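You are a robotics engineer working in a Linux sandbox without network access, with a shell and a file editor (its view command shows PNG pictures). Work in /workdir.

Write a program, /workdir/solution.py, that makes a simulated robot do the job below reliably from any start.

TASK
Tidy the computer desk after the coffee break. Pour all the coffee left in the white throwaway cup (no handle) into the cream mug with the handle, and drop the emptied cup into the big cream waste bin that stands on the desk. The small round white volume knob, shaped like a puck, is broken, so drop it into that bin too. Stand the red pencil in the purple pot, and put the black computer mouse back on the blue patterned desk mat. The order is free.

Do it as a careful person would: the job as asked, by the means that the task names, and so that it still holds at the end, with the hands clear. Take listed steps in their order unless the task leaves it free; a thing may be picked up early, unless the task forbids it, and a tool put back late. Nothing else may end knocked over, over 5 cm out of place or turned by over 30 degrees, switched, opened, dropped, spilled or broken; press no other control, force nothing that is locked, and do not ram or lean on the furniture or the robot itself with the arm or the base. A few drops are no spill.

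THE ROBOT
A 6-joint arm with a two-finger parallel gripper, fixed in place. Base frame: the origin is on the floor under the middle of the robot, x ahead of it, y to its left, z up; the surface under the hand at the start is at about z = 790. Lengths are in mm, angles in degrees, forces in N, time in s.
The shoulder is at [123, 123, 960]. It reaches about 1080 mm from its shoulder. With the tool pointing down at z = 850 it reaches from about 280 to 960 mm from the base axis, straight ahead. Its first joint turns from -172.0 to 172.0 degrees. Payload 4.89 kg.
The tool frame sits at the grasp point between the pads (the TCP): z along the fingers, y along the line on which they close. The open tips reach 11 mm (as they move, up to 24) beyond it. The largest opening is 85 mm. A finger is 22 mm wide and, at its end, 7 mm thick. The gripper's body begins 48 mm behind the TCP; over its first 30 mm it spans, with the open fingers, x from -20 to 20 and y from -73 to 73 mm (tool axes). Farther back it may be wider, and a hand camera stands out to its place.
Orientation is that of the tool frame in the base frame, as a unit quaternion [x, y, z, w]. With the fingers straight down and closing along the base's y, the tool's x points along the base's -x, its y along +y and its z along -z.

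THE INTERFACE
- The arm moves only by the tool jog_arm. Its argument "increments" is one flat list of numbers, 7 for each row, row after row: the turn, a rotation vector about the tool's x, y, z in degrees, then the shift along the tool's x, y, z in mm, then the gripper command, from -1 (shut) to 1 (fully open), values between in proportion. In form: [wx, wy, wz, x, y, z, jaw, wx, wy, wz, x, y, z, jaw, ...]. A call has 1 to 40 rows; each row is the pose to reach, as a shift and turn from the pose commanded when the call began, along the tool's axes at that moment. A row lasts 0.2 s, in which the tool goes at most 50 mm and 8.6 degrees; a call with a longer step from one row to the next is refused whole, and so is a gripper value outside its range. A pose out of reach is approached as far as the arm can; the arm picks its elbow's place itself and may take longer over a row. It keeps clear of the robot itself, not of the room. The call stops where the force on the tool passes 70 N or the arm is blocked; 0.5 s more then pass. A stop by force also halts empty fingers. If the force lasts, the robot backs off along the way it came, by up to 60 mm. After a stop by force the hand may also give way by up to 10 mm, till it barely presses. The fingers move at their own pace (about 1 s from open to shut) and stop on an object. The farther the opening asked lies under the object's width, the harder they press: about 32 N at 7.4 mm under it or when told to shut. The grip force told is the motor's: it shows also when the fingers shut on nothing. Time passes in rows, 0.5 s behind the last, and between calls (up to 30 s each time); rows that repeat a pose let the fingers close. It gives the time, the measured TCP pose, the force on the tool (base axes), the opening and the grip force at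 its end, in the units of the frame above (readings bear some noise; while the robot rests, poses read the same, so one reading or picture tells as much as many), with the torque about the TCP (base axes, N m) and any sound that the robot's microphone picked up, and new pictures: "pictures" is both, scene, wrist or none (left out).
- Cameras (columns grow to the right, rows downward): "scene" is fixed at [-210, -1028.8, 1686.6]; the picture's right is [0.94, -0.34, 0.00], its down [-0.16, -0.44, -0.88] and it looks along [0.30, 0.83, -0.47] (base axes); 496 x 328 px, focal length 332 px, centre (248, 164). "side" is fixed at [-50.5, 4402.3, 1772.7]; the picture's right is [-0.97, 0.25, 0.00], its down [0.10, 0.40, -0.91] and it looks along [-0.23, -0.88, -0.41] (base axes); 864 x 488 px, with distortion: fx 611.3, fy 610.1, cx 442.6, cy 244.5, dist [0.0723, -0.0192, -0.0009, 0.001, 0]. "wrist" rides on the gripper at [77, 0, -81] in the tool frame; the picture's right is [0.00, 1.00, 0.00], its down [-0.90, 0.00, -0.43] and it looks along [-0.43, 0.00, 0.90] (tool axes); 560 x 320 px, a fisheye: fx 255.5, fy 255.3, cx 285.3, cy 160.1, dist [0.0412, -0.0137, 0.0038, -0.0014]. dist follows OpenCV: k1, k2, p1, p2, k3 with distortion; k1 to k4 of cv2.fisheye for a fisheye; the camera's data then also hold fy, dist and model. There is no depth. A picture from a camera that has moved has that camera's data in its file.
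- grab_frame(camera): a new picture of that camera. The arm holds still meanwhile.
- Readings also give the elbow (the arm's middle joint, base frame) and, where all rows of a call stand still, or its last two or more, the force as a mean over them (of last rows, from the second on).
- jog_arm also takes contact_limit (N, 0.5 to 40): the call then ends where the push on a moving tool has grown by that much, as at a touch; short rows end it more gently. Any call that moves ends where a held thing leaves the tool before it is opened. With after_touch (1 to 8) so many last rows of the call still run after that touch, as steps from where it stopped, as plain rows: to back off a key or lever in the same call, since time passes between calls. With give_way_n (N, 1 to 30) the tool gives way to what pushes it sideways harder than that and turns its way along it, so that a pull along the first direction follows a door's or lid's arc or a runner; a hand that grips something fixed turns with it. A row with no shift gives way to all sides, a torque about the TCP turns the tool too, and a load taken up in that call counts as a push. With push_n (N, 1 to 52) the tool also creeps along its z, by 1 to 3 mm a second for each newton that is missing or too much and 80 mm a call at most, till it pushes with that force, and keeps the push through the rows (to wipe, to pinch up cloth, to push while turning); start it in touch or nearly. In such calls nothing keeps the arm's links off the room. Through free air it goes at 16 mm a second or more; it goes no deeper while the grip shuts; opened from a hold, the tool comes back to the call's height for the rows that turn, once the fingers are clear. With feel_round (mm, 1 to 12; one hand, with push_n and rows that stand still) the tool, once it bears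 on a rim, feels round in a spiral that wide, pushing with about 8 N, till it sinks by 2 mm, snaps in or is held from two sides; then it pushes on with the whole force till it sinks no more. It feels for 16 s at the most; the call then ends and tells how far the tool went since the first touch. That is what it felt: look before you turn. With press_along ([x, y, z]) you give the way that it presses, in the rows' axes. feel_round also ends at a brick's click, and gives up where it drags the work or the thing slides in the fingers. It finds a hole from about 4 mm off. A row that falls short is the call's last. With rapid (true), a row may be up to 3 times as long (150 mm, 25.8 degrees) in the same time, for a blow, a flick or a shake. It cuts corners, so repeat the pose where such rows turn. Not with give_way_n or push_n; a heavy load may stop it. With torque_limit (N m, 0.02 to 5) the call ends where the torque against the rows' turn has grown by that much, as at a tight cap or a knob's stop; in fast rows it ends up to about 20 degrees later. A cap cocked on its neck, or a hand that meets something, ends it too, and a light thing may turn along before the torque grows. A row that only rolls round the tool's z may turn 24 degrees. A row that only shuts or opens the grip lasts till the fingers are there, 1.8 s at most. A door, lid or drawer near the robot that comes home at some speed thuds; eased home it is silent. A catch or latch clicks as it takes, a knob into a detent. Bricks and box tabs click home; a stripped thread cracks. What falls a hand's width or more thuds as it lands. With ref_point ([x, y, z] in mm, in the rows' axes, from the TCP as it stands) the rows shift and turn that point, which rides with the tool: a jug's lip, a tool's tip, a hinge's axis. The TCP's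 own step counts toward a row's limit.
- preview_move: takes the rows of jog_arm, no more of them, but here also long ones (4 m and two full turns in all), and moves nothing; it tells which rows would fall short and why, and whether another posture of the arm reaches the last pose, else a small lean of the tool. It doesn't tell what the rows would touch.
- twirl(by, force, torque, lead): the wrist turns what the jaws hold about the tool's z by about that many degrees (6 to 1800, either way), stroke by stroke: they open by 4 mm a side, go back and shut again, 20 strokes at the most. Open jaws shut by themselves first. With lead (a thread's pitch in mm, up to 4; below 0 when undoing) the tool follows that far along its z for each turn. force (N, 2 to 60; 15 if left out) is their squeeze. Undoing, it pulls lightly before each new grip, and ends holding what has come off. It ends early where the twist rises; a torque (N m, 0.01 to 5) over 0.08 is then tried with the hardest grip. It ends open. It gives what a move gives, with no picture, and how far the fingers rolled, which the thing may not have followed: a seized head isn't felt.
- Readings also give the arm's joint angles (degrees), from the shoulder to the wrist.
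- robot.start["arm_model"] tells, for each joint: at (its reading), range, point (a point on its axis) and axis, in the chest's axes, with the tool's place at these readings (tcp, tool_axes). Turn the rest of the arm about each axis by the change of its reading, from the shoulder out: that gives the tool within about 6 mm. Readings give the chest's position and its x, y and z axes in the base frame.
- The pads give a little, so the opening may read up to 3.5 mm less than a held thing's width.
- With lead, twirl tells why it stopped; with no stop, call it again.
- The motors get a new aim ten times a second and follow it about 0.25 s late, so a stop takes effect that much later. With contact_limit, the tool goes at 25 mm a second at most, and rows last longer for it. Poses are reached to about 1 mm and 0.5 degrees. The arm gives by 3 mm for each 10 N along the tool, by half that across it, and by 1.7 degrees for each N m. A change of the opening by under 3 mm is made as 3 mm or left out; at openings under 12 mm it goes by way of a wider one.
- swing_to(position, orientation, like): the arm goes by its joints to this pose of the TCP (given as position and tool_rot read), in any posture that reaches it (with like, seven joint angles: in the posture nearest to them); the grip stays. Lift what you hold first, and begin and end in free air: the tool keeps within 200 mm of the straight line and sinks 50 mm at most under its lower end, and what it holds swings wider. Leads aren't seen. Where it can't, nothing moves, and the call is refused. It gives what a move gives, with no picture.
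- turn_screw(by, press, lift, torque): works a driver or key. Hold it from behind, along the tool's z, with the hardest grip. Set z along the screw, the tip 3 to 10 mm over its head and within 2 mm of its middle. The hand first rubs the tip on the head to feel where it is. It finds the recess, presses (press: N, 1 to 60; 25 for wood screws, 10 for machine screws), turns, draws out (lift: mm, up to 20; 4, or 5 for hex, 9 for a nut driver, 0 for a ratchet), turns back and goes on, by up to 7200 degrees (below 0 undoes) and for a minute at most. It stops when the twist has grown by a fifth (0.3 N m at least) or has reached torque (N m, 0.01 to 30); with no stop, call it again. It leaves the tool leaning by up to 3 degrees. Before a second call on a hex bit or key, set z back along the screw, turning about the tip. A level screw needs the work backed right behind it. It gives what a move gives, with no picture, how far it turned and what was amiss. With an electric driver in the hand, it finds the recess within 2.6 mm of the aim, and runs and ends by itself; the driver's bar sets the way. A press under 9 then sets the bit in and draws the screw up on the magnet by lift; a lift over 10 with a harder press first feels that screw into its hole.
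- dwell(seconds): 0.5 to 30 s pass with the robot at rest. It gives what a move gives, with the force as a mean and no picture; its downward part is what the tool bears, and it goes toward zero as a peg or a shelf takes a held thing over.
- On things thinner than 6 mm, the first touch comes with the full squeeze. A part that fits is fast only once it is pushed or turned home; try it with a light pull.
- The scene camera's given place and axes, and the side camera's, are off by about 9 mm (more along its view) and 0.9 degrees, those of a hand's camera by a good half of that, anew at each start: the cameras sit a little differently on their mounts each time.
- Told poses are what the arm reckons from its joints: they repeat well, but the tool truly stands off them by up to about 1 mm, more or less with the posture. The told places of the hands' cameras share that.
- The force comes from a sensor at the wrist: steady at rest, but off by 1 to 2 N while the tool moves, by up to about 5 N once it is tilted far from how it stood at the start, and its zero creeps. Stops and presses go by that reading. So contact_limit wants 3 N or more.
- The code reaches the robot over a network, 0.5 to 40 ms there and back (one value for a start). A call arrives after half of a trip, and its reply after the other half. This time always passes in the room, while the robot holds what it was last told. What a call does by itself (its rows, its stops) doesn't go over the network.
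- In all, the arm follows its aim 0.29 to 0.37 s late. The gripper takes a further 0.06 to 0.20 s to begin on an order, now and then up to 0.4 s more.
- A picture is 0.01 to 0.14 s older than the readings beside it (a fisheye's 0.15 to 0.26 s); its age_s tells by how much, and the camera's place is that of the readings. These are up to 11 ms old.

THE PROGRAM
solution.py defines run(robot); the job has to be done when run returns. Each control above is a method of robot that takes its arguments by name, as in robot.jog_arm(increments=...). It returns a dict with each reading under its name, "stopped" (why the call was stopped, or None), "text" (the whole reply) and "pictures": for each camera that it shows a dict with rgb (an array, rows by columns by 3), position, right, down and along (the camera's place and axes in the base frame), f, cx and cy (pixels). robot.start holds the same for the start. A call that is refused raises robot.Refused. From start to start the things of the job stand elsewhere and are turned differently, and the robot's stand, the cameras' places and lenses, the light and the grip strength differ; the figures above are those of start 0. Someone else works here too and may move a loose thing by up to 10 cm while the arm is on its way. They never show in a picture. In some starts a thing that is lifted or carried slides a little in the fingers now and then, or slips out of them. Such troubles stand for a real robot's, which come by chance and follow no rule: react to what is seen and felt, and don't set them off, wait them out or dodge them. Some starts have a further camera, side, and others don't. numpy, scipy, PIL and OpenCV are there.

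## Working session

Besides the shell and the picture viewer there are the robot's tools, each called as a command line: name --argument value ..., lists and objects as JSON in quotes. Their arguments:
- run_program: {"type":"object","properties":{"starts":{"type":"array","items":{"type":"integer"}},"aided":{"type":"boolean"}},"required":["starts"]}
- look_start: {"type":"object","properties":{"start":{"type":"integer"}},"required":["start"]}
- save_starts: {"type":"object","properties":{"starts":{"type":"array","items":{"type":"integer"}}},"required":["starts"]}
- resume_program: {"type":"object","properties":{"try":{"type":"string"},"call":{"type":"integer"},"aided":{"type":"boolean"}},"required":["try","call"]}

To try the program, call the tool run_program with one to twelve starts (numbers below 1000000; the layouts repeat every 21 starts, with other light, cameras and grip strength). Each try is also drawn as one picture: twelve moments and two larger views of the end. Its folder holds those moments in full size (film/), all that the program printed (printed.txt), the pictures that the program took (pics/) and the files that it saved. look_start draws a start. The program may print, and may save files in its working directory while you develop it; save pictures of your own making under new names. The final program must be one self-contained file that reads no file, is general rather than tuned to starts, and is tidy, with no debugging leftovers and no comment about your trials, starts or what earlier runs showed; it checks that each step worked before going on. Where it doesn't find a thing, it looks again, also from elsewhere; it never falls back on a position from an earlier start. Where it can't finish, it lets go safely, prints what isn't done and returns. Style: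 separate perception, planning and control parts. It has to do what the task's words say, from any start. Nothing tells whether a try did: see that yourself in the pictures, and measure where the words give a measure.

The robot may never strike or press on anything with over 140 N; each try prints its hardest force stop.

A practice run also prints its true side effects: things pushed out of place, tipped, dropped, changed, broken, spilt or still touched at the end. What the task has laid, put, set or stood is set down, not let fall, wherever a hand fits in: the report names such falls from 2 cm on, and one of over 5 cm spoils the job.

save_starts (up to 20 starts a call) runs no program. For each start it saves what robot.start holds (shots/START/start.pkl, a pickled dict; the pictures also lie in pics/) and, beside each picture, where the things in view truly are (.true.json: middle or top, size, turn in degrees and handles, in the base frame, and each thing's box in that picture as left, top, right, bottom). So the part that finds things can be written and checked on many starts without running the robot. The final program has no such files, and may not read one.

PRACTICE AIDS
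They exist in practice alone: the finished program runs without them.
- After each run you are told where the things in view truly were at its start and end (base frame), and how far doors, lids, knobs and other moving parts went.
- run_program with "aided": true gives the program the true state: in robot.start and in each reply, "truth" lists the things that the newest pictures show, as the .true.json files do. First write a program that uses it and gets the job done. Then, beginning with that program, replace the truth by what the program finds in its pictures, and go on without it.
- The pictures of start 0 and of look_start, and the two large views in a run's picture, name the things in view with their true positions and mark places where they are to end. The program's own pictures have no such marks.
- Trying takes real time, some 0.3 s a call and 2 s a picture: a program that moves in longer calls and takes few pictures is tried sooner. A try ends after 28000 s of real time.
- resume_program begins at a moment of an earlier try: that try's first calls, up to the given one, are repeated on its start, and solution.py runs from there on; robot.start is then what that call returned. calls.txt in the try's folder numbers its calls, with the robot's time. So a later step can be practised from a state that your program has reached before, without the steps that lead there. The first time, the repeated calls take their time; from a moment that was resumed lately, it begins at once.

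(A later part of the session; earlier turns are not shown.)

```bash
cd /workdir; cat parts/30_planning.py parts/40_control.py
```

```text
# --------------------------------------------------------------------------------------------------
# Planning
# --------------------------------------------------------------------------------------------------

TRAVEL_HEIGHT = 190.0
READY_TILT, POUR_TILT = 35.0, 118.0
COMFORT = 30.0
CHEST = Thing("robot", Block(440, 560, 1130), pose())


@dataclass(frozen=True)
class Hand:
    """The fingers' opening and what they hold; the load's pose is in the tool frame."""
    opening: float = FULL_OPENING
    load: Thing = None

    @cached_property
    def end_balls(self):
        """Balls round the fingers and the load: the parts that are meant to come near the desk."""
        balls = finger_balls(self.opening)
        if self.load:
            own = self.load.shape.balls
            balls = np.r_[balls, np.c_[apply(self.load.pose, own[:, :3]), own[:, 3]]]
        return balls

    def depth(self, axes):
        """How far below the TCP the fingers and the load reach."""
        return (self.end_balls[:, 3] - self.end_balls[:, :3] @ axes[2]).max()

    def placing(self, load_pose):
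        """The tool pose that puts the load in a given pose."""
        return load_pose @ np.linalg.inv(self.load.pose)


def opening_for(thing):
    return min(2 * thing.shape.girth + 24, FULL_OPENING)


def line(*stations, step=15.0):
    """Poses along straight lines through the stations."""
    path = [stations[0]]
    for a, b in zip(stations, stations[1:]):
        distance, angle = gap(a, b)
        shares = np.linspace(0, 1, int(max(distance / step, angle / 5)) + 2)[1:]
        turns = Slerp([0, 1], Rotation.from_matrix([a[:3, :3], b[:3, :3]]))(shares).as_matrix()
        path += [pose(a[:3, 3] + share * (b[:3, 3] - a[:3, 3]), axes) for share, axes in zip(shares, turns)]


def ease(room):
    """What the room along a path is worth: its tightest poses and its first millimetres count most."""
    weights = np.exp(-(room - room.min()) / 6)
    return np.average(np.minimum(room, COMFORT) + 2 * np.minimum(room, 13), weights=weights)


@dataclass
class Option:
    """One way of doing something: tool poses from free air inwards, and a price for being awkward."""
    stations: list
    price: float = 0.0


class Planner:
    """Chooses tool poses and paths that the arm can reach and that keep it clear of the room."""

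    def __init__(self, kinematics, desk):
        self.arm, self.desk = kinematics, desk
        self.bumps = []

    def zone(self, ahead, left, height):
        shape = Block(ahead[1] - ahead[0], left[1] - left[0], height)
        return Thing("zone", shape, self.desk.mat.pose @ pose([np.mean(ahead), np.mean(left), 0]))

    @cached_property
    def furniture(self):
        """Room that is left to the screen, the shelf, the computer, the side table and the front speaker."""
        back, end = MAT.length / 2, MAT.width / 2
        return [self.zone((back + 122, 900), (-522, 1500), 600), self.zone((back - 40, 900), (end + 20, 1500), 1200),
                self.zone((back - 20, 900), (-1500, -840), 550), self.zone((-900, 900), (-1500, -900), 330),
                self.zone((back + 8, 900), (-637, -563), 123)]

    @cached_property
    def back_strip(self):
        """The strip behind the mat, on which speakers and other low things stand here and there."""
        return self.zone((MAT.length / 2 + 10, 900), (-1500, 1500), 130)

    def clearance(self, poses, hand, touching=(), joint_margin=0.0):
        """The room to spare in each pose; below 0 where it is blocked or out of reach."""
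        angles = self.arm.joints(poses)
        reachable = self.arm.comfortable(angles, joint_margin)
        (links, link_radii), (wrists, wrist_radii) = self.arm.link_balls(np.nan_to_num(angles))
        body, ends = hand_balls(hand.opening), hand.end_balls
        carried = np.r_[body, ends][:, :3] @ poses[:, :3, :3].transpose(0, 2, 1) + poses[:, None, :3, 3]
        centres = np.concatenate([links, wrists, carried], 1)
        radii = np.r_[link_radii + 3, wrist_radii + 1, body[:, 3] + 1, ends[:, 3]]
        ignored = (*touching, hand.load and hand.load.name)
        obstacles = [*self.desk.besides(*ignored), *self.desk.clutter, *self.furniture]
        room = [(obstacle.distance(centres) - radii).min(1) for obstacle in obstacles]
        room.append(2 * (centres[..., 2] - radii - self.desk.mat.top[2])[:, :-len(ends)].min(1))
        room.append(np.maximum(20 + 0.25 * (self.back_strip.distance(centres) - radii).min(1), 1))
        room.append((CHEST.distance(carried) - radii[-carried.shape[1]:]).min(1))
        return np.where(reachable, np.min(room, 0), -np.inf)

    def choose(self, options, hand, touching=(), step=25.0):
        """The options that are clear, the best first. The cheapest are examined first, and those
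        that end like an earlier bump are dear."""
        ranked = []
        for option, bump in product(options, self.bumps):
            option.price += 40 * np.less(gap(option.stations[-1], bump), (80, 45)).all()
        for option in sorted(options, key=lambda option: option.price):
            if len(ranked) >= 6 and ease(np.array([COMFORT])) - option.price < sorted(merit for merit, _ in ranked)[-3]:
                break
            if self.clearance(np.array(option.stations), hand, touching, joint_margin=2).min() > 0:
                room = self.clearance(line(*option.stations, step=step), hand, touching)
                if room.min() > 0:
                    ranked.append((ease(room) - option.price, option))
        return [option for _, option in sorted(ranked, key=lambda pair: -pair[0])]

    def aloft(self, at, hand, height=TRAVEL_HEIGHT):
        """A pose raised, if need be, until the fingers and the load are that high above the desk."""
        return shifted(at, UP * max(DESK_HEIGHT + height + hand.depth(at[:3, :3]) - at[2, 3], 0))

    def swing(self, start, goal):
        """The path on which all joints turn evenly; None if an end is out of reach."""
        ends = self.arm.joints(np.array([start, goal]))
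        if np.isnan(ends).any():
            return None
        return self.arm.poses(np.linspace(*ends, int(np.abs(ends[1] - ends[0]).max() / 1.5) + 2))

    def routes(self, start, goal, hand):
        lowest = TRAVEL_HEIGHT if "bin" in self.desk.things else SHAPES["bin"].height + 45
        facing = np.mean([bearing(at[:3, 0]) % 360 for at in (start, goal)])
        hubs = [pose(self.desk.at(-120, left), hand_axes(angle, 10)) for left in (-100, 150) for angle in (facing, 180)]
        for hub, height in product([None, *hubs], lowest + np.array([0, 50, 100, 150])):
            stops = [self.aloft(at, hand, height) for at in (start, hub, goal) if at is not None]
            swings = [self.swing(a, b) for a, b in zip(stops, stops[1:])]
            if all(swing is not None for swing in swings):
                over = np.concatenate(swings)
                if min(at[2, 3] - hand.depth(at[:3, :3]) for at in over[::4]) > DESK_HEIGHT + lowest - 35:
                    yield np.concatenate([line(start, stops[0]), over, line(stops[-1], goal)])

    def is_free(self, path, hand, margin=15.0):
        """Whether a path keeps a margin, which may shrink towards an end that is in a tight place.
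        An arm that stands in an awkward posture may leave it."""
        room = self.clearance(path, hand)
        first = np.argmax(np.isfinite(room[:10]))
        path, room = path[first:], room[first:]
        needed = [np.clip(room[end], -20, margin) - 3 + 0.1 * np.linalg.norm(path[:, :3, 3] - path[end, :3, 3], axis=1)
                  for end in (0, -1)]
        return (room > np.minimum(np.minimum(*needed), margin)).all()

    def route(self, start, goal, hand):
        """A free path up, over and down; None if there is none."""
        return next((path for path in self.routes(start, goal, hand) if self.is_free(path, hand)), None)

    def turning(self, start, goal):
        """A small price for how far the joints have to turn."""
        ends = self.arm.joints(np.array([start, goal]))
        return 0.03 * np.nan_to_num(np.abs(ends[1] - ends[0]).max(), nan=360)

    def viewpoints(self, start, target, distance, hand, slant=0.0, facing=None):
        """Poses from which the camera sees a point past the fingers and their load, along a line
        `slant` degrees off the vertical."""
        above_centre = 19 if hand.load else 11
        sight = turn(Y, above_centre - CAMERA_LEAN) @ UP
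        options = []
        for angle, off, farther in product(range(0, 360, 15), (0, -15, 15), (0, 50)):
            axes = hand_axes(angle, CAMERA_LEAN - above_centre + slant + off)
            at = pose(target - axes @ ((distance + farther) * sight + CAMERA[:3, 3]), axes)
            price = self.turning(start, at) if facing is None else 0.3 * abs(wrap(angle - facing))
            options.append(Option([at], price + 0.4 * abs(off) + 0.15 * farther))
        return self.choose(options, hand)

    def with_exits(self, at, before, hand, price):
        """A way in from above, and others that come in aslant from the free side."""
        above = self.aloft(before, hand)
        inwards = unit((self.desk.at(-100, 0) - at[:3, 3]) * [1, 1, 0])
        return [Option([shifted(above, aside * inwards), before, at], price + 0.05 * aside) for aside in (0, 70)]

    def top_grasps(self, start, thing, hand):
        """Grasps from above, across the thing's narrow way."""
        if thing.name == "mouse" or not thing.upright:
            along = bearing(thing.pose[:3, 0] if thing.name == "mouse" else thing.axis)
            aims = [(along + back + askew, slide, 0.5 * abs(askew) + 0.6 * abs(slide))
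                    for back, askew, slide in product((0, 180), range(-24, 25, 12), (0, -7, 7))]
        else:
            aims = [(angle, 0, 0) for angle in range(0, 360, 15)]
        floor, shut, grasps = self.desk.dropped(thing.middle)[2], Hand(2 * thing.shape.girth), []
        for (facing, slide, price), lean, bank in product(aims, range(-35, 36, 5), (0, -5, 5, -10, 10)):
            axes = hand_axes(facing, lean, bank)
            tips = max(hand.depth(axes), shut.depth(axes))
            level = max(floor + tips + 2.5, thing.middle[2] - 2, thing.top[2] - 22)
            at = pose(np.r_[thing.middle[:2], level] + slide * heading(facing), axes)
            grasps.append((at, price + 0.25 * abs(lean) + 0.7 * abs(bank) + self.turning(start, at)))
        rooms = self.clearance(np.array([at for at, _ in grasps]), hand, [thing.name])
        merits = [ease(np.array([room])) - price if room > 0 else -np.inf for room, (_, price) in zip(rooms, grasps)]
        options = []
        for at, price in (grasps[k] for k in np.argsort(merits)[::-1][:100]):
            for way_out in (-at[:3, 2], UP):
                options += self.with_exits(at, shifted(at, 60 * way_out), hand, price)
        return self.choose(options, hand, [thing.name])

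    def side_grasps(self, cup, mug, hand):
        """Grasps for pouring: from the side, with the camera looking into the cup."""
        options = []
        for facing, lean in product(range(0, 360, 5), (62, 52)):
            axes = hand_axes(facing, lean)
            at = pose(cup.foot + 52 * UP - 3 * heading(facing), axes)
            price = 0.2 * abs(wrap(facing - bearing(mug.foot - cup.foot))) + 1.2 * (62 - lean)
            options += self.with_exits(at, shifted(at, -60 * axes[:, 2]), hand, price)
        return [option for option in self.choose(options, hand, ["cup"])[:10]
                if self.pours(option.stations[-1], mug, Hand(2 * cup.shape.girth, as_held(cup, option.stations[-1])))]

    def pencil_grasps(self, start, pencil, hand):
        """Slanting grasps near one end, so that the hand can hold the pencil upright afterwards."""
        floor, options = self.desk.dropped(pencil.middle), []
        for way, lean in product((pencil.axis, -pencil.axis), (50, 40, 30, 15, 0)):
            axes = hand_axes(bearing(way), lean)
            corner = floor - 58 * way
            at = pose(corner - axes @ [-FINGER_WIDTH / 2, 0, fingertip(2 * pencil.shape.girth)], axes)
            options += self.with_exits(at, shifted(at, 45 * UP), hand, 0.4 * (50 - lean) + self.turning(start, at))
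        return self.choose(options, hand, ["pencil"])

    def pouring(self, mug, hand, facing, tilts):
        """Tool poses that tip the held cup about its lip, which stays over the mug's mouth."""
        shape, short, poses = hand.load.shape, 8, []
        for tilt in tilts:
            height = 10 + min(shape.height + 5, (mug.shape.top - short) / np.tan(np.radians(min(tilt + 4, 90))))
            lip = pose(mug.top - short * heading(facing) + height * UP, turn(UP, facing) @ turn(Y, tilt))
            poses.append(hand.placing(lip @ pose([-shape.top, 0, -shape.height])))
        return poses

    def pours(self, start, mug, hand):
        """Ways of taking the held cup over the mug, level or nearly so, and of tipping it there.
        The fourth station has it ready to pour."""
        cup, options = hand.load.moved(start), []
        now = bearing(cup.pose[:3, 0])
        for off, tilt in product(range(-180, 180, 10), (0, 12, 24)):
            tilts = [tilt, *np.linspace(READY_TILT, POUR_TILT + 6, 8)]
            over_mug, *tipping = self.pouring(mug, hand, now + off, tilts)
            lifted = hand.placing(pose(cup.foot, turn(UP, now) @ turn(Y, tilt)))
            way = [self.aloft(at, hand, mug.shape.height + 20) for at in (lifted, over_mug, tipping[0])]
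            options.append(Option([*way, *tipping], 0.1 * abs(off) + 0.4 * tilt))
        return self.choose(options, hand, ["mug"])

    def drops(self, start, waste_bin, hand):
        """Ways of holding the load inside the bin's mouth."""
        options = []
        for facing, lean in product(range(0, 360, 15), (0, 15, 30, 45)):
            axes = hand_axes(facing, lean)
            at = pose(waste_bin.top - 20 * UP - axes @ hand.load.middle, axes)
            above = self.aloft(at, hand, waste_bin.shape.height + 45)
            options.append(Option([above, at], 0.1 * abs(lean - 15) + self.turning(start, at)))
        return self.choose(options, replace(hand, opening=FULL_OPENING))

    def insertion(self, pot, hand, facing, height, short=0.0):
        """The tool pose with the held pencil upright, its tip that high above the pot's foot."""
        tip = pose(pot.foot + height * UP - short * heading(facing), hand_axes(facing))
        return hand.placing(tip @ pose(-hand.load.shape.height * UP))

    def insertions(self, start, pot, hand):
        """Ways into the pot. They begin short of it, where the camera sees all of it."""
        options = []
        for facing in range(0, 360, 10):
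            stations = [self.insertion(pot, hand, facing, height, short)
                        for height, short in ((pot.shape.height + 30, 100), (pot.shape.height + 25, 0), (5, 0))]
            options.append(Option(stations, self.turning(start, stations[0])))
        return self.choose(options, hand, ["pot"])

    def set_downs(self, start, hand, grasp):
        """Ways of putting the load on a free part of the mat, as it rested when taken at `grasp`."""
        rested = hand.load.moved(grasp)
        outline = apply(rested.pose, rested.shape.balls[:, :3]) - self.desk.dropped(rested.middle)
        spots = self.desk.dropped(self.desk.grid((-120, 121), (-390, 391), 10)).reshape(-1, 3)
        square = bearing(self.desk.mat.pose[:3, 0]) - bearing(rested.pose[:3, 0])
        options = []
        for angle in square + np.arange(0, 360, 45):
            centres = spots[:, None] + outline @ turn(UP, angle).T
            room = [obstacle.distance(centres) for obstacle in self.desk.besides(rested.name) + self.desk.clutter]
            room.append(self.desk.on_mat(centres))
            room = (np.min(room, 0) - rested.shape.balls[:, 3]).min(1)
            prices = (0.05 * np.linalg.norm(spots - rested.middle, axis=1) - np.minimum(room, COMFORT)
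                      + COMFORT + 0.05 * abs(wrap(angle - square, 180)))
            for k in [k for k in np.argsort(prices) if room[k] > 12][:200:8]:
                at = pose(spots[k], turn(UP, angle)) @ shifted(grasp, -self.desk.dropped(rested.middle))
                options += self.with_exits(at, shifted(at, 30 * UP), hand, prices[k] + self.turning(start, at))
        return self.choose(options, replace(hand, opening=opening_for(rested)))


# --------------------------------------------------------------------------------------------------
# Control
# --------------------------------------------------------------------------------------------------

# Paces: the most that a row may shift and turn the tool.
BRISK, LADEN, GENTLE, TIPPING, FEELING = (40, 7.5), (28, 5.5), (12, 3), (8, 2), (1.5, 1)
ROWS_PER_CALL = 40


def paced(path, pace):
    """A path cut into rows, which start and end softly."""
    path = np.concatenate([path, path[-1:]])
    steps = np.array([gap(a, b) for a, b in zip(path, path[1:])])
    effort = np.r_[0, np.cumsum((steps / pace).max(1) + 1e-6)]
    count = int(effort[-1] + 3)
    speeds = np.minimum(np.minimum(np.arange(1, count + 1), np.arange(count, 0, -1)) / 3, 1)
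    marks = np.minimum(np.cumsum(speeds) / speeds.sum(), 1) * effort[-1]
    places = np.array([np.interp(marks, effort, path[:, k, 3]) for k in range(3)]).T
    turns = Slerp(effort, Rotation.from_matrix(path[:, :3, :3]))(marks).as_matrix()
    return [pose(place, axes) for place, axes in zip(places, turns)]


class Arm:
    """Moves the tool along paths, works the fingers and takes pictures, and notices what goes wrong."""

    def __init__(self, robot):
        self.robot, self.reading = robot, robot.start
        self.order = FULL_OPENING
        self.load = None
        self.mount = np.eye(4)
        self.lag = 0.0

    @property
    def pose(self):
        return pose(self.reading["position"], Rotation.from_quat(self.reading["tool_rot"]).as_matrix())

    @property
    def hand(self):
        return Hand(min(self.reading["width"], FULL_OPENING), self.load)

    @property
    def held(self):
        """The load in the base frame."""
        return self.load.moved(self.pose)

    @property
    def gripping(self):
        return self.reading["width"] > max(self.order + 1, 3) and self.reading["grip_force"] > 2

    def _call(self, rows, **options):
        to_tool, jaw, numbers = np.linalg.inv(self.pose), 2 * self.order / FULL_OPENING - 1, []
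        for row in to_tool @ np.array(rows):
            numbers += [*Rotation.from_matrix(row[:3, :3]).as_rotvec(degrees=True), *row[:3, 3], jaw]
        try:
            self.reading = self.robot.jog_arm(increments=[float(number) for number in numbers], **options)
        except self.robot.Refused as refusal:
            raise Trouble(f"a move was refused ({refusal})") from refusal

    def follow(self, path, pace=BRISK, touch=None):
        """Follows a path. With `touch`, it stops at a push of that many newtons and says so, as it does
        where a link is held up. Where it is blocked, it goes back a little along the way it came."""
        rows = np.array(paced(path, pace) + [path[-1]] * 2)
        options = {"contact_limit": touch} if touch else {}
        for part in np.array_split(rows, -(-len(rows) // ROWS_PER_CALL)):
            self._call(part, **options)
            stopped = self.reading["stopped"]
            if self.load and not self.gripping:
                lost, self.load = self.held, None
                raise Dropped(lost)
            distance, angle = gap(self.pose, part[-1])
            distance, self.lag = distance - self.lag, 0.0 if stopped else distance
            if touch and ("blocked" not in stopped if stopped else 3 < distance < 10):
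                return True
            if stopped or distance > 6 or angle > 3:
                reached = np.argmin([sum(gap(self.pose, row)) for row in rows])
                self._call(paced(line(self.pose, *rows[max(reached - 4, 0):reached][::-1], step=5), LADEN)[:ROWS_PER_CALL])
                raise Trouble(f"the arm stopped short ({stopped or 'at a limit of its own'})")
        return False

    def straight(self, goal, pace=GENTLE, touch=None):
        return self.follow(line(self.pose, goal), pace, touch)

    def set_fingers(self, opening):
        self.order = opening
        self._call([self.pose])
        for _ in range(3):
            before = self.reading["width"]
            if abs(before - opening) < 1:
                break
            self._call([self.pose] * 2)
            if abs(self.reading["width"] - before) < 0.5:
                break

    def pause(self, seconds):
        self._call([self.pose] * round(seconds / 0.2))

    def release(self, opening=FULL_OPENING):
        self.load = None
        self.set_fingers(opening)

    def view(self, pictures=None):
        view = View((pictures or self.robot.grab_frame(camera="wrist")["pictures"])["wrist"], self.hand.opening)
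        view.mount = self.mount
        return view
```

```bash
cd /workdir; cat parts/50_job.py; cat dev/hook.py; cat dev/build.py dev/ed.py
```

```text
# --------------------------------------------------------------------------------------------------
# The job
# --------------------------------------------------------------------------------------------------

ATTEMPTS = 5
SURVEY = [((0, 250), 180), ((0, 120), 270), ((0, -130), 180), ((0, -450), 90), ((0, -480), 180)]
CUP_SQUEEZE = 58.0


class Job:
    """The steps of the job, their checks, and what is known of the desk meanwhile."""

    def __init__(self, robot):
        self.arm = Arm(robot)
        self.kinematics = Kinematics(robot.start)
        self.first_view = self.arm.view(robot.start["pictures"])
        self.desk = self.plan = None
        self.sweeps = 0
        self.way_in = None
        self.full_shade = None
        self.cup_empty = False
        self.litter = 0.0

    # Looking

    def go(self, options):
        """Goes to the first station of the best option that there is a way to."""
        hand = self.arm.hand
        for option in options[:8]:
            path = self.plan.route(self.arm.pose, option.stations[0], hand)
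            if path is not None:
                self.arm.follow(path, LADEN if hand.load else BRISK)
                return option.stations
        raise Trouble("there is no free way")

    def look_at(self, target, distance, **how):
        self.go(self.plan.viewpoints(self.arm.pose, target, distance, self.arm.hand, **how))
        return self.arm.view()

    def sweep(self):
        """Pictures of the whole desk, from other sides than the last time."""
        aside = (0, 45, -45)[self.sweeps % 3]
        self.sweeps += 1
        return [self.look_at(self.desk.at(*spot), 430, facing=facing + aside) for spot, facing in SURVEY]

    def find_desk(self):
        start, views = self.arm.pose, [self.first_view]
        mat = find_mat(views)
        for angle in (-45, 45):
            if mat is None:
                self.arm.straight(pose(start[:3, 3], turn(UP, angle) @ start[:3, :3]), BRISK)
                views.append(self.arm.view())
                mat = find_mat(views)
        if mat is None:
            raise Trouble("the desk mat is not to be seen")
        self.desk = Desk(mat)
        self.plan = Planner(self.kinematics, self.desk)

    def survey(self):
        self.find_desk()
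        views = [self.first_view, *self.sweep()]
        self.arm.mount = calibrate(views)
        for view in views:
            view.mount = self.arm.mount
        self.desk.mat = find_mat(views) or self.desk.mat
        for name in SHAPES:
            self.note(name, views)
        self.desk.clutter = find_clutter(views, self.desk)

    @property
    def held(self):
        return [self.arm.held] if self.arm.load else []

    def note(self, name, views, toppled=False):
        """Finds a thing in these views and remembers where it is."""
        thing, last = find(name, views, self.desk, self.held, toppled), self.desk.things.get(name)
        if thing and name == "mug":
            stayed = last and np.linalg.norm(thing.foot - last.foot) < 10
            thing = standing(name, thing.foot, bearing(last.pose[:3, 0])) if stayed else with_handle(thing, views)
        if thing:
            self.desk.things[name] = thing
        return thing

    def others_moved(self, name, view):
        """Whether a view shows that things other than this one have moved; they are noted anew."""
        moved = False
        for last in list(self.desk.things.values()):
            if last.name != name and is_gone(last, view, self.desk, self.held):
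                now = self.note(last.name, [view])
                moved |= bool(now and np.linalg.norm(now.middle - last.middle) > 15)
        return moved

    def spot(self, name, views):
        return self.note(name, views) or (name in ("knob", "cup") and self.note(name, views, toppled=True))

    def search(self, name):
        """Looks for a thing round its last place, and then all over the desk."""
        last = self.desk.things.get(name)
        if last:
            view = self.look_at(last.middle, 330 + last.shape.height / 2, slant=45 if name == "bin" else 15)
            if self.spot(name, [view]):
                return self.desk.things[name]
        views = self.sweep()
        self.desk.things.pop(name, None)
        if self.spot(name, views):
            return self.desk.things[name]
        raise Trouble(f"the {name} is not to be seen")

    def known(self, name):
        return self.desk.things.get(name) or self.search(name)

    def watch(self):
        """Takes a picture and notes how the load sits in the fingers now."""
        view = self.arm.view()
        self.arm.load = (find_in_hand(self.arm.held, view) or self.arm.held).moved(np.linalg.inv(self.arm.pose))
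        return view

    # Taking and leaving things

    def is_full(self, thing):
        return thing.name == "cup" and not self.cup_empty

    def grasps(self, thing, hand):
        if thing.name == "pencil":
            return self.plan.pencil_grasps(self.arm.pose, thing, hand)
        if self.is_full(thing):
            return self.plan.side_grasps(thing, self.known("mug"), hand)
        return self.plan.top_grasps(self.arm.pose, thing, hand)

    def close_in(self, name):
        """Brings the open fingers round a thing, looking again at each station. Gives the stations,
        or None if things turn out to be elsewhere; the hand is then back in free air."""
        thing = self.known(name)
        if self.is_full(thing) and not thing.upright:
            self.cup_empty = True
            raise Hopeless("the cup has fallen over")
        self.arm.set_fingers(opening_for(thing))
        stations = self.go(self.grasps(thing, self.arm.hand))
        for reached, slack in enumerate((15, 12, 0.08 * self.arm.order + 1)):
            if reached == 1:
                bumped = self.arm.straight(stations[1], LADEN)
            else:
                bumped = reached == 2 and self.arm.straight(shifted(stations[2], 4 * UP), touch=8)
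            view = self.arm.view()
            seen = self.note(name, [view])
            move = displacement(thing, seen or thing)
            astray = gap(move @ stations[2], stations[2])[0] > slack or gap(move, pose())[1] > 12
            if bumped and seen and not astray:
                self.plan.bumps.append(stations[2])
            if bumped or astray or not seen or (reached < 2 and self.others_moved(name, view)):
                self.arm.follow(line(self.arm.pose, *stations[:reached][::-1]), LADEN)
                if not seen:
                    self.search(name)
                return None
            stations, thing = [move @ station for station in stations], seen
        return stations

    def take(self, name):
        """Picks a thing up, unless it is in the hand already. A full cup is only lifted a little."""
        if self.arm.load:
            return
        stations = next(filter(None, (self.close_in(name) for _ in range(5))), None)
        if stations is None:
            raise Trouble(f"the hand did not get round the {name}")
        (above, before, at), thing = stations, self.desk.things[name]
        if self.arm.straight(shifted(at, -4 * UP * (name == "pencil")), FEELING, touch=4):
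            self.arm.straight(shifted(self.arm.pose, 0.6 * UP))
        self.arm.set_fingers(CUP_SQUEEZE if name == "cup" else 0.0)
        if not self.arm.gripping or abs(self.arm.hand.opening - 2 * thing.shape.girth) > 9:
            self.arm.release(opening_for(thing))
            self.arm.follow(line(self.arm.pose, before, above), GENTLE)
            raise Trouble(f"the fingers missed the {name}")
        self.way_in, self.arm.load = [above, before, self.arm.pose], as_held(thing, self.arm.pose)
        del self.desk.things[name]
        if self.is_full(thing):
            self.arm.straight(shifted(self.arm.pose, 35 * UP))
        else:
            self.arm.straight(before)
            self.arm.straight(above, LADEN)

    def set_down(self, stations):
        """Lowers the load at the last station till it touches, lets go and leaves by the others."""
        (above, before, at), load = stations, self.arm.load
        self.arm.straight(shifted(at, 50 * UP), LADEN)
        if not self.arm.straight(shifted(at, -15 * UP), FEELING, touch=4):
            self.arm.straight(above, LADEN)
            raise Trouble(f"the {load.name} met nothing to rest on")
        self.desk.things[load.name] = load.moved(at)
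        self.arm.release(opening_for(load))
        self.arm.follow(line(self.arm.pose, shifted(before, 10 * UP), above), LADEN)

    def put_back(self):
        """Returns the load to where it was taken; a full cup is carried level."""
        if self.is_full(self.arm.load):
            lifted = self.plan.aloft(self.arm.pose, self.arm.hand)
            self.arm.follow(line(self.arm.pose, lifted, self.way_in[0]), GENTLE)
        else:
            self.go([Option(self.way_in)])
        self.set_down(self.way_in)

    # The steps and their checks

    def throw_away(self, name):
        if name == "cup" and not self.cup_empty:
            raise Hopeless("the cup is not empty")
        self.take(name)
        waste_bin = self.search("bin")
        above, inside = self.go(self.plan.drops(self.arm.pose, waste_bin, self.arm.hand))
        if self.arm.straight(inside, touch=8):
            self.arm.straight(above)
            raise Trouble(f"the {name} met something on its way into the bin")
        self.arm.release()
        self.arm.straight(above, LADEN)

    def in_bin(self, _):
        waste_bin, before = self.search("bin"), self.litter
        self.litter = litter_area(waste_bin, self.look_at(waste_bin.top, 190))
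        return self.litter > before + 400

    def pour(self, name):
        """Tips the cup over the mug in one go, since a slow trickle would run down its wall."""
        def tip(first, last, pace):
            tilts = np.linspace(first, last, int(abs(last - first) / 3) + 1)
            self.arm.follow(line(self.arm.pose, *self.plan.pouring(mug, self.arm.hand, facing, tilts)), pace)

        self.take(name)
        mug = self.note("mug", [self.watch()])
        if mug is None:
            self.put_back()
            self.search("mug")
            raise Trouble("the mug was not where it had been")
        options = self.plan.pours(self.arm.pose, mug, self.arm.hand)
        if not options:
            self.put_back()
            raise Trouble("there is no room for pouring")
        *way, ready = options[0].stations[:4]
        facing = bearing((ready @ self.arm.load.pose)[:3, 0])
        self.arm.follow(line(self.arm.pose, *way), GENTLE)
        view = self.watch()
        seen = self.note("mug", [view])
        if seen is None or np.linalg.norm(seen.foot - mug.foot) > 12:
            self.arm.straight(way[1])
            raise Trouble("the mug is not under the cup")
        mug, self.full_shade = seen, self.full_shade or floor_shade(self.arm.held, view)
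        tip(READY_TILT, READY_TILT, GENTLE)
        try:
            tip(READY_TILT, POUR_TILT, LADEN)
            self.arm.pause(2)
        finally:
            if self.arm.load:
                tip(np.degrees(np.arccos(self.arm.held.axis[2])), READY_TILT, LADEN)
                self.arm.straight(way[2])
        self.cup_empty = floor_shade(self.arm.held, self.watch()) > min(1.5 * self.full_shade, 0.5)

    def poured(self, _):
        return self.cup_empty

    def stand_in_pot(self, name):
        def tip_at(height):
            return self.plan.insertion(self.desk.things["pot"], self.arm.hand, facing, height)

        self.take(name)
        self.note("pot", [self.watch()])
        pot = self.known("pot")
        stations = self.go(self.plan.insertions(self.arm.pose, pot, self.arm.hand))
        facing = bearing((stations[0] @ self.arm.load.pose)[:3, 0])
        seen = self.note("pot", [self.watch()]) or self.search("pot")
        if np.linalg.norm(seen.foot - pot.foot) > 15 or gap(self.arm.pose, stations[0])[0] > 10:
            raise Trouble("the pot was not where it had been")
        self.arm.straight(tip_at(pot.shape.height + 25))
        self.watch()
        self.arm.straight(tip_at(pot.shape.height + 15))
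        if self.arm.straight(tip_at(30), touch=4) or not self.arm.straight(tip_at(-20), FEELING, touch=3.5):
            self.arm.straight(tip_at(TRAVEL_HEIGHT))
            raise Trouble("the pencil did not come to stand on the floor of the pot")
        self.arm.release(24)
        self.arm.straight(shifted(self.arm.pose, 15 * UP - 70 * self.arm.pose[:3, 2]))

    def in_pot(self, name):
        for facing in (None, bearing(self.arm.pose[:3, 0]) + 90):
            view = self.look_at(self.known("pot").top, 240, slant=35, facing=facing)
            pencil = pencil_in_pot(self.note("pot", [view]) or self.known("pot"), view)
            if pencil:
                self.desk.things[name] = pencil
                return True
        return False

    def put_on_mat(self, name):
        self.take(name)
        for _ in range(3):
            stations = self.go(self.plan.set_downs(self.arm.pose, self.arm.hand, self.way_in[-1]))
            if not self.others_moved(name, self.arm.view()):
                break
        self.set_down(stations)

    def on_mat(self, name):
        return self.desk.mat_margin(self.note(name, [self.arm.view()]) or self.search(name)) > 0

    # Putting it together

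    def after_slip(self, lost):
        """Looks for a thing under the place where it was lost. Tells whether it lies on the desk."""
        self.arm.release(opening_for(lost))
        under = self.desk.dropped(lost.middle)
        return self.spot(lost.name, [self.look_at(under, 350, slant=10)])

    def attempt(self, name, step, worked):
        """Does a step and checks it, and starts it afresh a few times if it fails."""
        lost = None
        for _ in range(ATTEMPTS):
            try:
                slipped, lost = lost, None
                if slipped and not self.after_slip(slipped) and worked(name):
                    return True
                step(name)
                if worked(name):
                    return True
                print(f"The {name} is not as it should be yet.")
            except Trouble as trouble:
                print(f"Trouble: {trouble}.")
                lost = trouble.thing if isinstance(trouble, Dropped) else None
                if isinstance(trouble, Hopeless):
                    break
        return False

    def clear_hand(self):
        """Leaves the hand empty and high above the desk."""
        for _ in range(2):
            try:
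                if self.arm.load:
                    self.put_back()
                self.arm.straight(self.plan.aloft(self.arm.pose, self.arm.hand), LADEN)
                return
            except Trouble as trouble:
                print(f"Trouble: {trouble}.")

    def do(self):
        """Does the job, and gives the parts of it that are not done."""
        steps = {"drop the knob into the bin": ("knob", self.throw_away, self.in_bin),
                 "pour the coffee into the mug": ("cup", self.pour, self.poured),
                 "drop the cup into the bin": ("cup", self.throw_away, self.in_bin),
                 "stand the pencil in the pot": ("pencil", self.stand_in_pot, self.in_pot),
                 "put the mouse on the mat": ("mouse", self.put_on_mat, self.on_mat)}
        left = list(steps)
        if self.attempt("desk", lambda _: self.survey(), lambda _: self.known("bin")):
            for text, step in steps.items():
                if self.arm.load and self.arm.load.name != step[0]:
                    break
                if self.attempt(*step):
                    left.remove(text)
                else:
                    self.clear_hand()
            self.clear_hand()
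        return left


def run(robot):
    left = Job(robot).do()
    print("Not done: " + "; ".join(left) + "." if left else "The desk is tidy.")


# ======== DEV HOOK ========
import pickle as _pickle, signal as _signal, time as _time, traceback as _tb, sys as _sys
_print=print; _OUT=[]
def print(*a,**k):
    t=' '.join(str(x) for x in a); _OUT.append(t)
    if t.startswith(('Trouble','The ','LEFT','end','      TRUE*','Traceback')): _print(f'[{len(_LOG)-1}]',t[:1500 if t.startswith('Trace') else 110].strip())
_TN={'mixing cup':'cup','mug':'mug','volume knob':'knob','pencil':'pencil','printed pot':'pot','computer mouse':'mouse','cream waste bin':'bin','desk mat':'mat'}
_K={}; _LOG=[]; _T0=_time.time(); _J=[None]
def _upd(r):
    for t in r.get('truth',[]):
        n=_TN.get(t['name'])
        if n:
            c=np.array(t.get('centre',t.get('top')),float)
            if n in('pot','bin') and 'top' not in t: continue
            if n=='mug': c=c-19*heading(t['yaw'])
            o=_K.get(n); job=_J[0]; held=job and job.arm.load and job.arm.load.name==n
            if held:
                rel=apply(np.linalg.inv(job.arm.pose),c)
                if np.linalg.norm(rel-job.arm.load.middle)>(7 if n in('pencil','cup') else 4) or _VERBOSE: print(f"      held {n}: true-believed in tool {np.round(rel-job.arm.load.middle,1)} tilt {t.get('tilt',0)} believed {np.degrees(np.arccos((job.arm.pose@job.arm.load.pose)[2,2])):.0f}")
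            elif o is not None and np.linalg.norm(c-o['c'])>3: print(f"      TRUE{'*' if job and job.desk and n in job.desk.things and np.linalg.norm((job.desk.things[n].middle-c)[:2])>15 else ''} {n} moved by {np.round(c-o['c'])} tilt {t.get('tilt',0)}")
            _K[n]=dict(t,c=c)
class _Robot:
    def __init__(s,r): s.r=r; s.start=r.start; s.Refused=r.Refused; s.n=0; _LOG.append(r.start); _upd(r.start)
    def jog_arm(s,**k):
        if _time.time()-_T0>2400: raise SystemError('watchdog')
        r=s.r.jog_arm(**k); _LOG.append(r); s.n+=1
        if r['stopped'] or r.get('heard'): print(f"   #{s.n} t{r['time_s']} {np.round(r['position'])} w{r['width']} g{r['grip_force']} F{r['wrist_force']} STOP {(r['stopped'] or '')[:60]} {r.get('heard') or ''}")
        return r
    def grab_frame(s,**k):
        r=s.r.grab_frame(**k); s.n+=1; job=_J[0]
        r['dev']=dict(n=s.n,pose=job.arm.pose,mount=job.arm.mount,load=job.arm.load and (job.arm.load.name,job.arm.load.pose),things={n:t.pose for n,t in job.desk.things.items()} if job.desk else {},mat=job.desk and job.desk.mat.pose,clutter=[(c.shape.length,c.shape.width,c.shape.height,c.pose) for c in job.desk.clutter] if job.desk else [],order=job.arm.order,way_in=job.way_in,cup_empty=job.cup_empty,full_shade=job.full_shade,litter=job.litter,caller=[f.name for f in _tb.extract_stack()[-7:-2]])
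        _LOG.append(r); _upd(r); return r
    def __getattr__(s,a): return getattr(s.r,a)
_find=find
def find(name,views,*a,**k):
    t0=_time.time(); th=_find(name,views,*a,**k); t=_K.get(name)
    e='' if not(th and t) else f"err {np.round((th.middle-t['c'])[:2],1)}"
    if th is None or not t or len(views)>1 or np.linalg.norm((th.middle-t['c'])[:2])>(9 if name in('pencil','bin') else 4) or _VERBOSE:
        print(f"   find {name} #{len(_LOG)-1} {len(views)}v -> {th and np.round(th.middle)} {e} {_time.time()-t0:.1f}s")
    return th
_VERBOSE=False
def _wrap(cls,name,show=False):
    f=getattr(cls,name)
    def g(self,*a,**k):
        t0=_time.time()
        if cls is Job: print(f"{name}{a if a and isinstance(a[0],str) else ''} #{len(_LOG)-1} t{self.arm.reading['time_s']} real {_time.time()-_T0:.0f}")
        r=f(self,*a,**k)
        if show: print(f"   {name} -> {r if not isinstance(r,list) else len(r)} {_time.time()-t0:.1f}s")
        return r
    setattr(cls,name,g)
for _n in ('survey','take','search','set_down','put_back','after_slip','sweep'): _wrap(Job,_n)
def _show(name):
    f=globals()[name]
    def g(*a,**k):
        r=f(*a,**k); print(f"   {name} #{len(_LOG)-1} -> {r if not isinstance(r,Thing) else np.round(r.axis,2)}"); return r
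    globals()[name]=g
for _n in ('floor_shade','litter_area','pencil_in_pot'): _show(_n)
_gone=is_gone
def is_gone(t,*a):
    r=_gone(t,*a)
    if r: print(f"   is_gone {t.name} #{len(_LOG)-1}")
    return r
def run(robot):
    def alarm(*a): raise SystemError('watchdog')
    try: _signal.signal(_signal.SIGALRM,alarm); _signal.alarm(2700)
    except Exception as e: print('no alarm',e)
    job=MAKE(_Robot(robot)); _J[0]=job
    try: MAIN(job)
    except Exception: print(_tb.format_exc())
    finally:
        print('end t',job.arm.reading['time_s'],'calls',len(_LOG),'real',round(_time.time()-_T0))
        _pickle.dump(_LOG,open('log.pkl','wb')); open('dev.txt','w').write('\n'.join(_OUT))
def MAKE(r): return Job(r)
def MAIN(job): print('LEFT',job.do())

_c=Arm._call
def _call(self,rows,**k):
    _c(self,rows,**k); d,a=gap(self.pose,rows[-1])
    if not self.reading['stopped'] and (d>1.8 or a>1): print(f"   MISS #{len(_LOG)-1} {d:.1f}mm {a:.1f}deg rows {len(rows)} {k}")
Arm._call=_call
import glob,sys
s=''.join(open(f).read() for f in sorted(glob.glob('/workdir/parts/*.py')))
if len(sys.argv)>1:
    s+=open('/workdir/dev/hook.py').read()
    for f in sys.argv[2:]: s+=open(f).read()
compile(s,'solution.py','exec'); open('/workdir/solution.py','w').write(s); print(len(s.splitlines()),'lines')
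def sub(f,a,b):
    import glob
    f=f if '/' in f else glob.glob(f'/workdir/parts/{f}*')[0]
    s=open(f).read(); assert s.count(a)==1,(f,a,s.count(a)); open(f,'w').write(s.replace(a,b))
```

```bash
cd /workdir; python3 dev/build.py dev
```

```text
1692 lines
```

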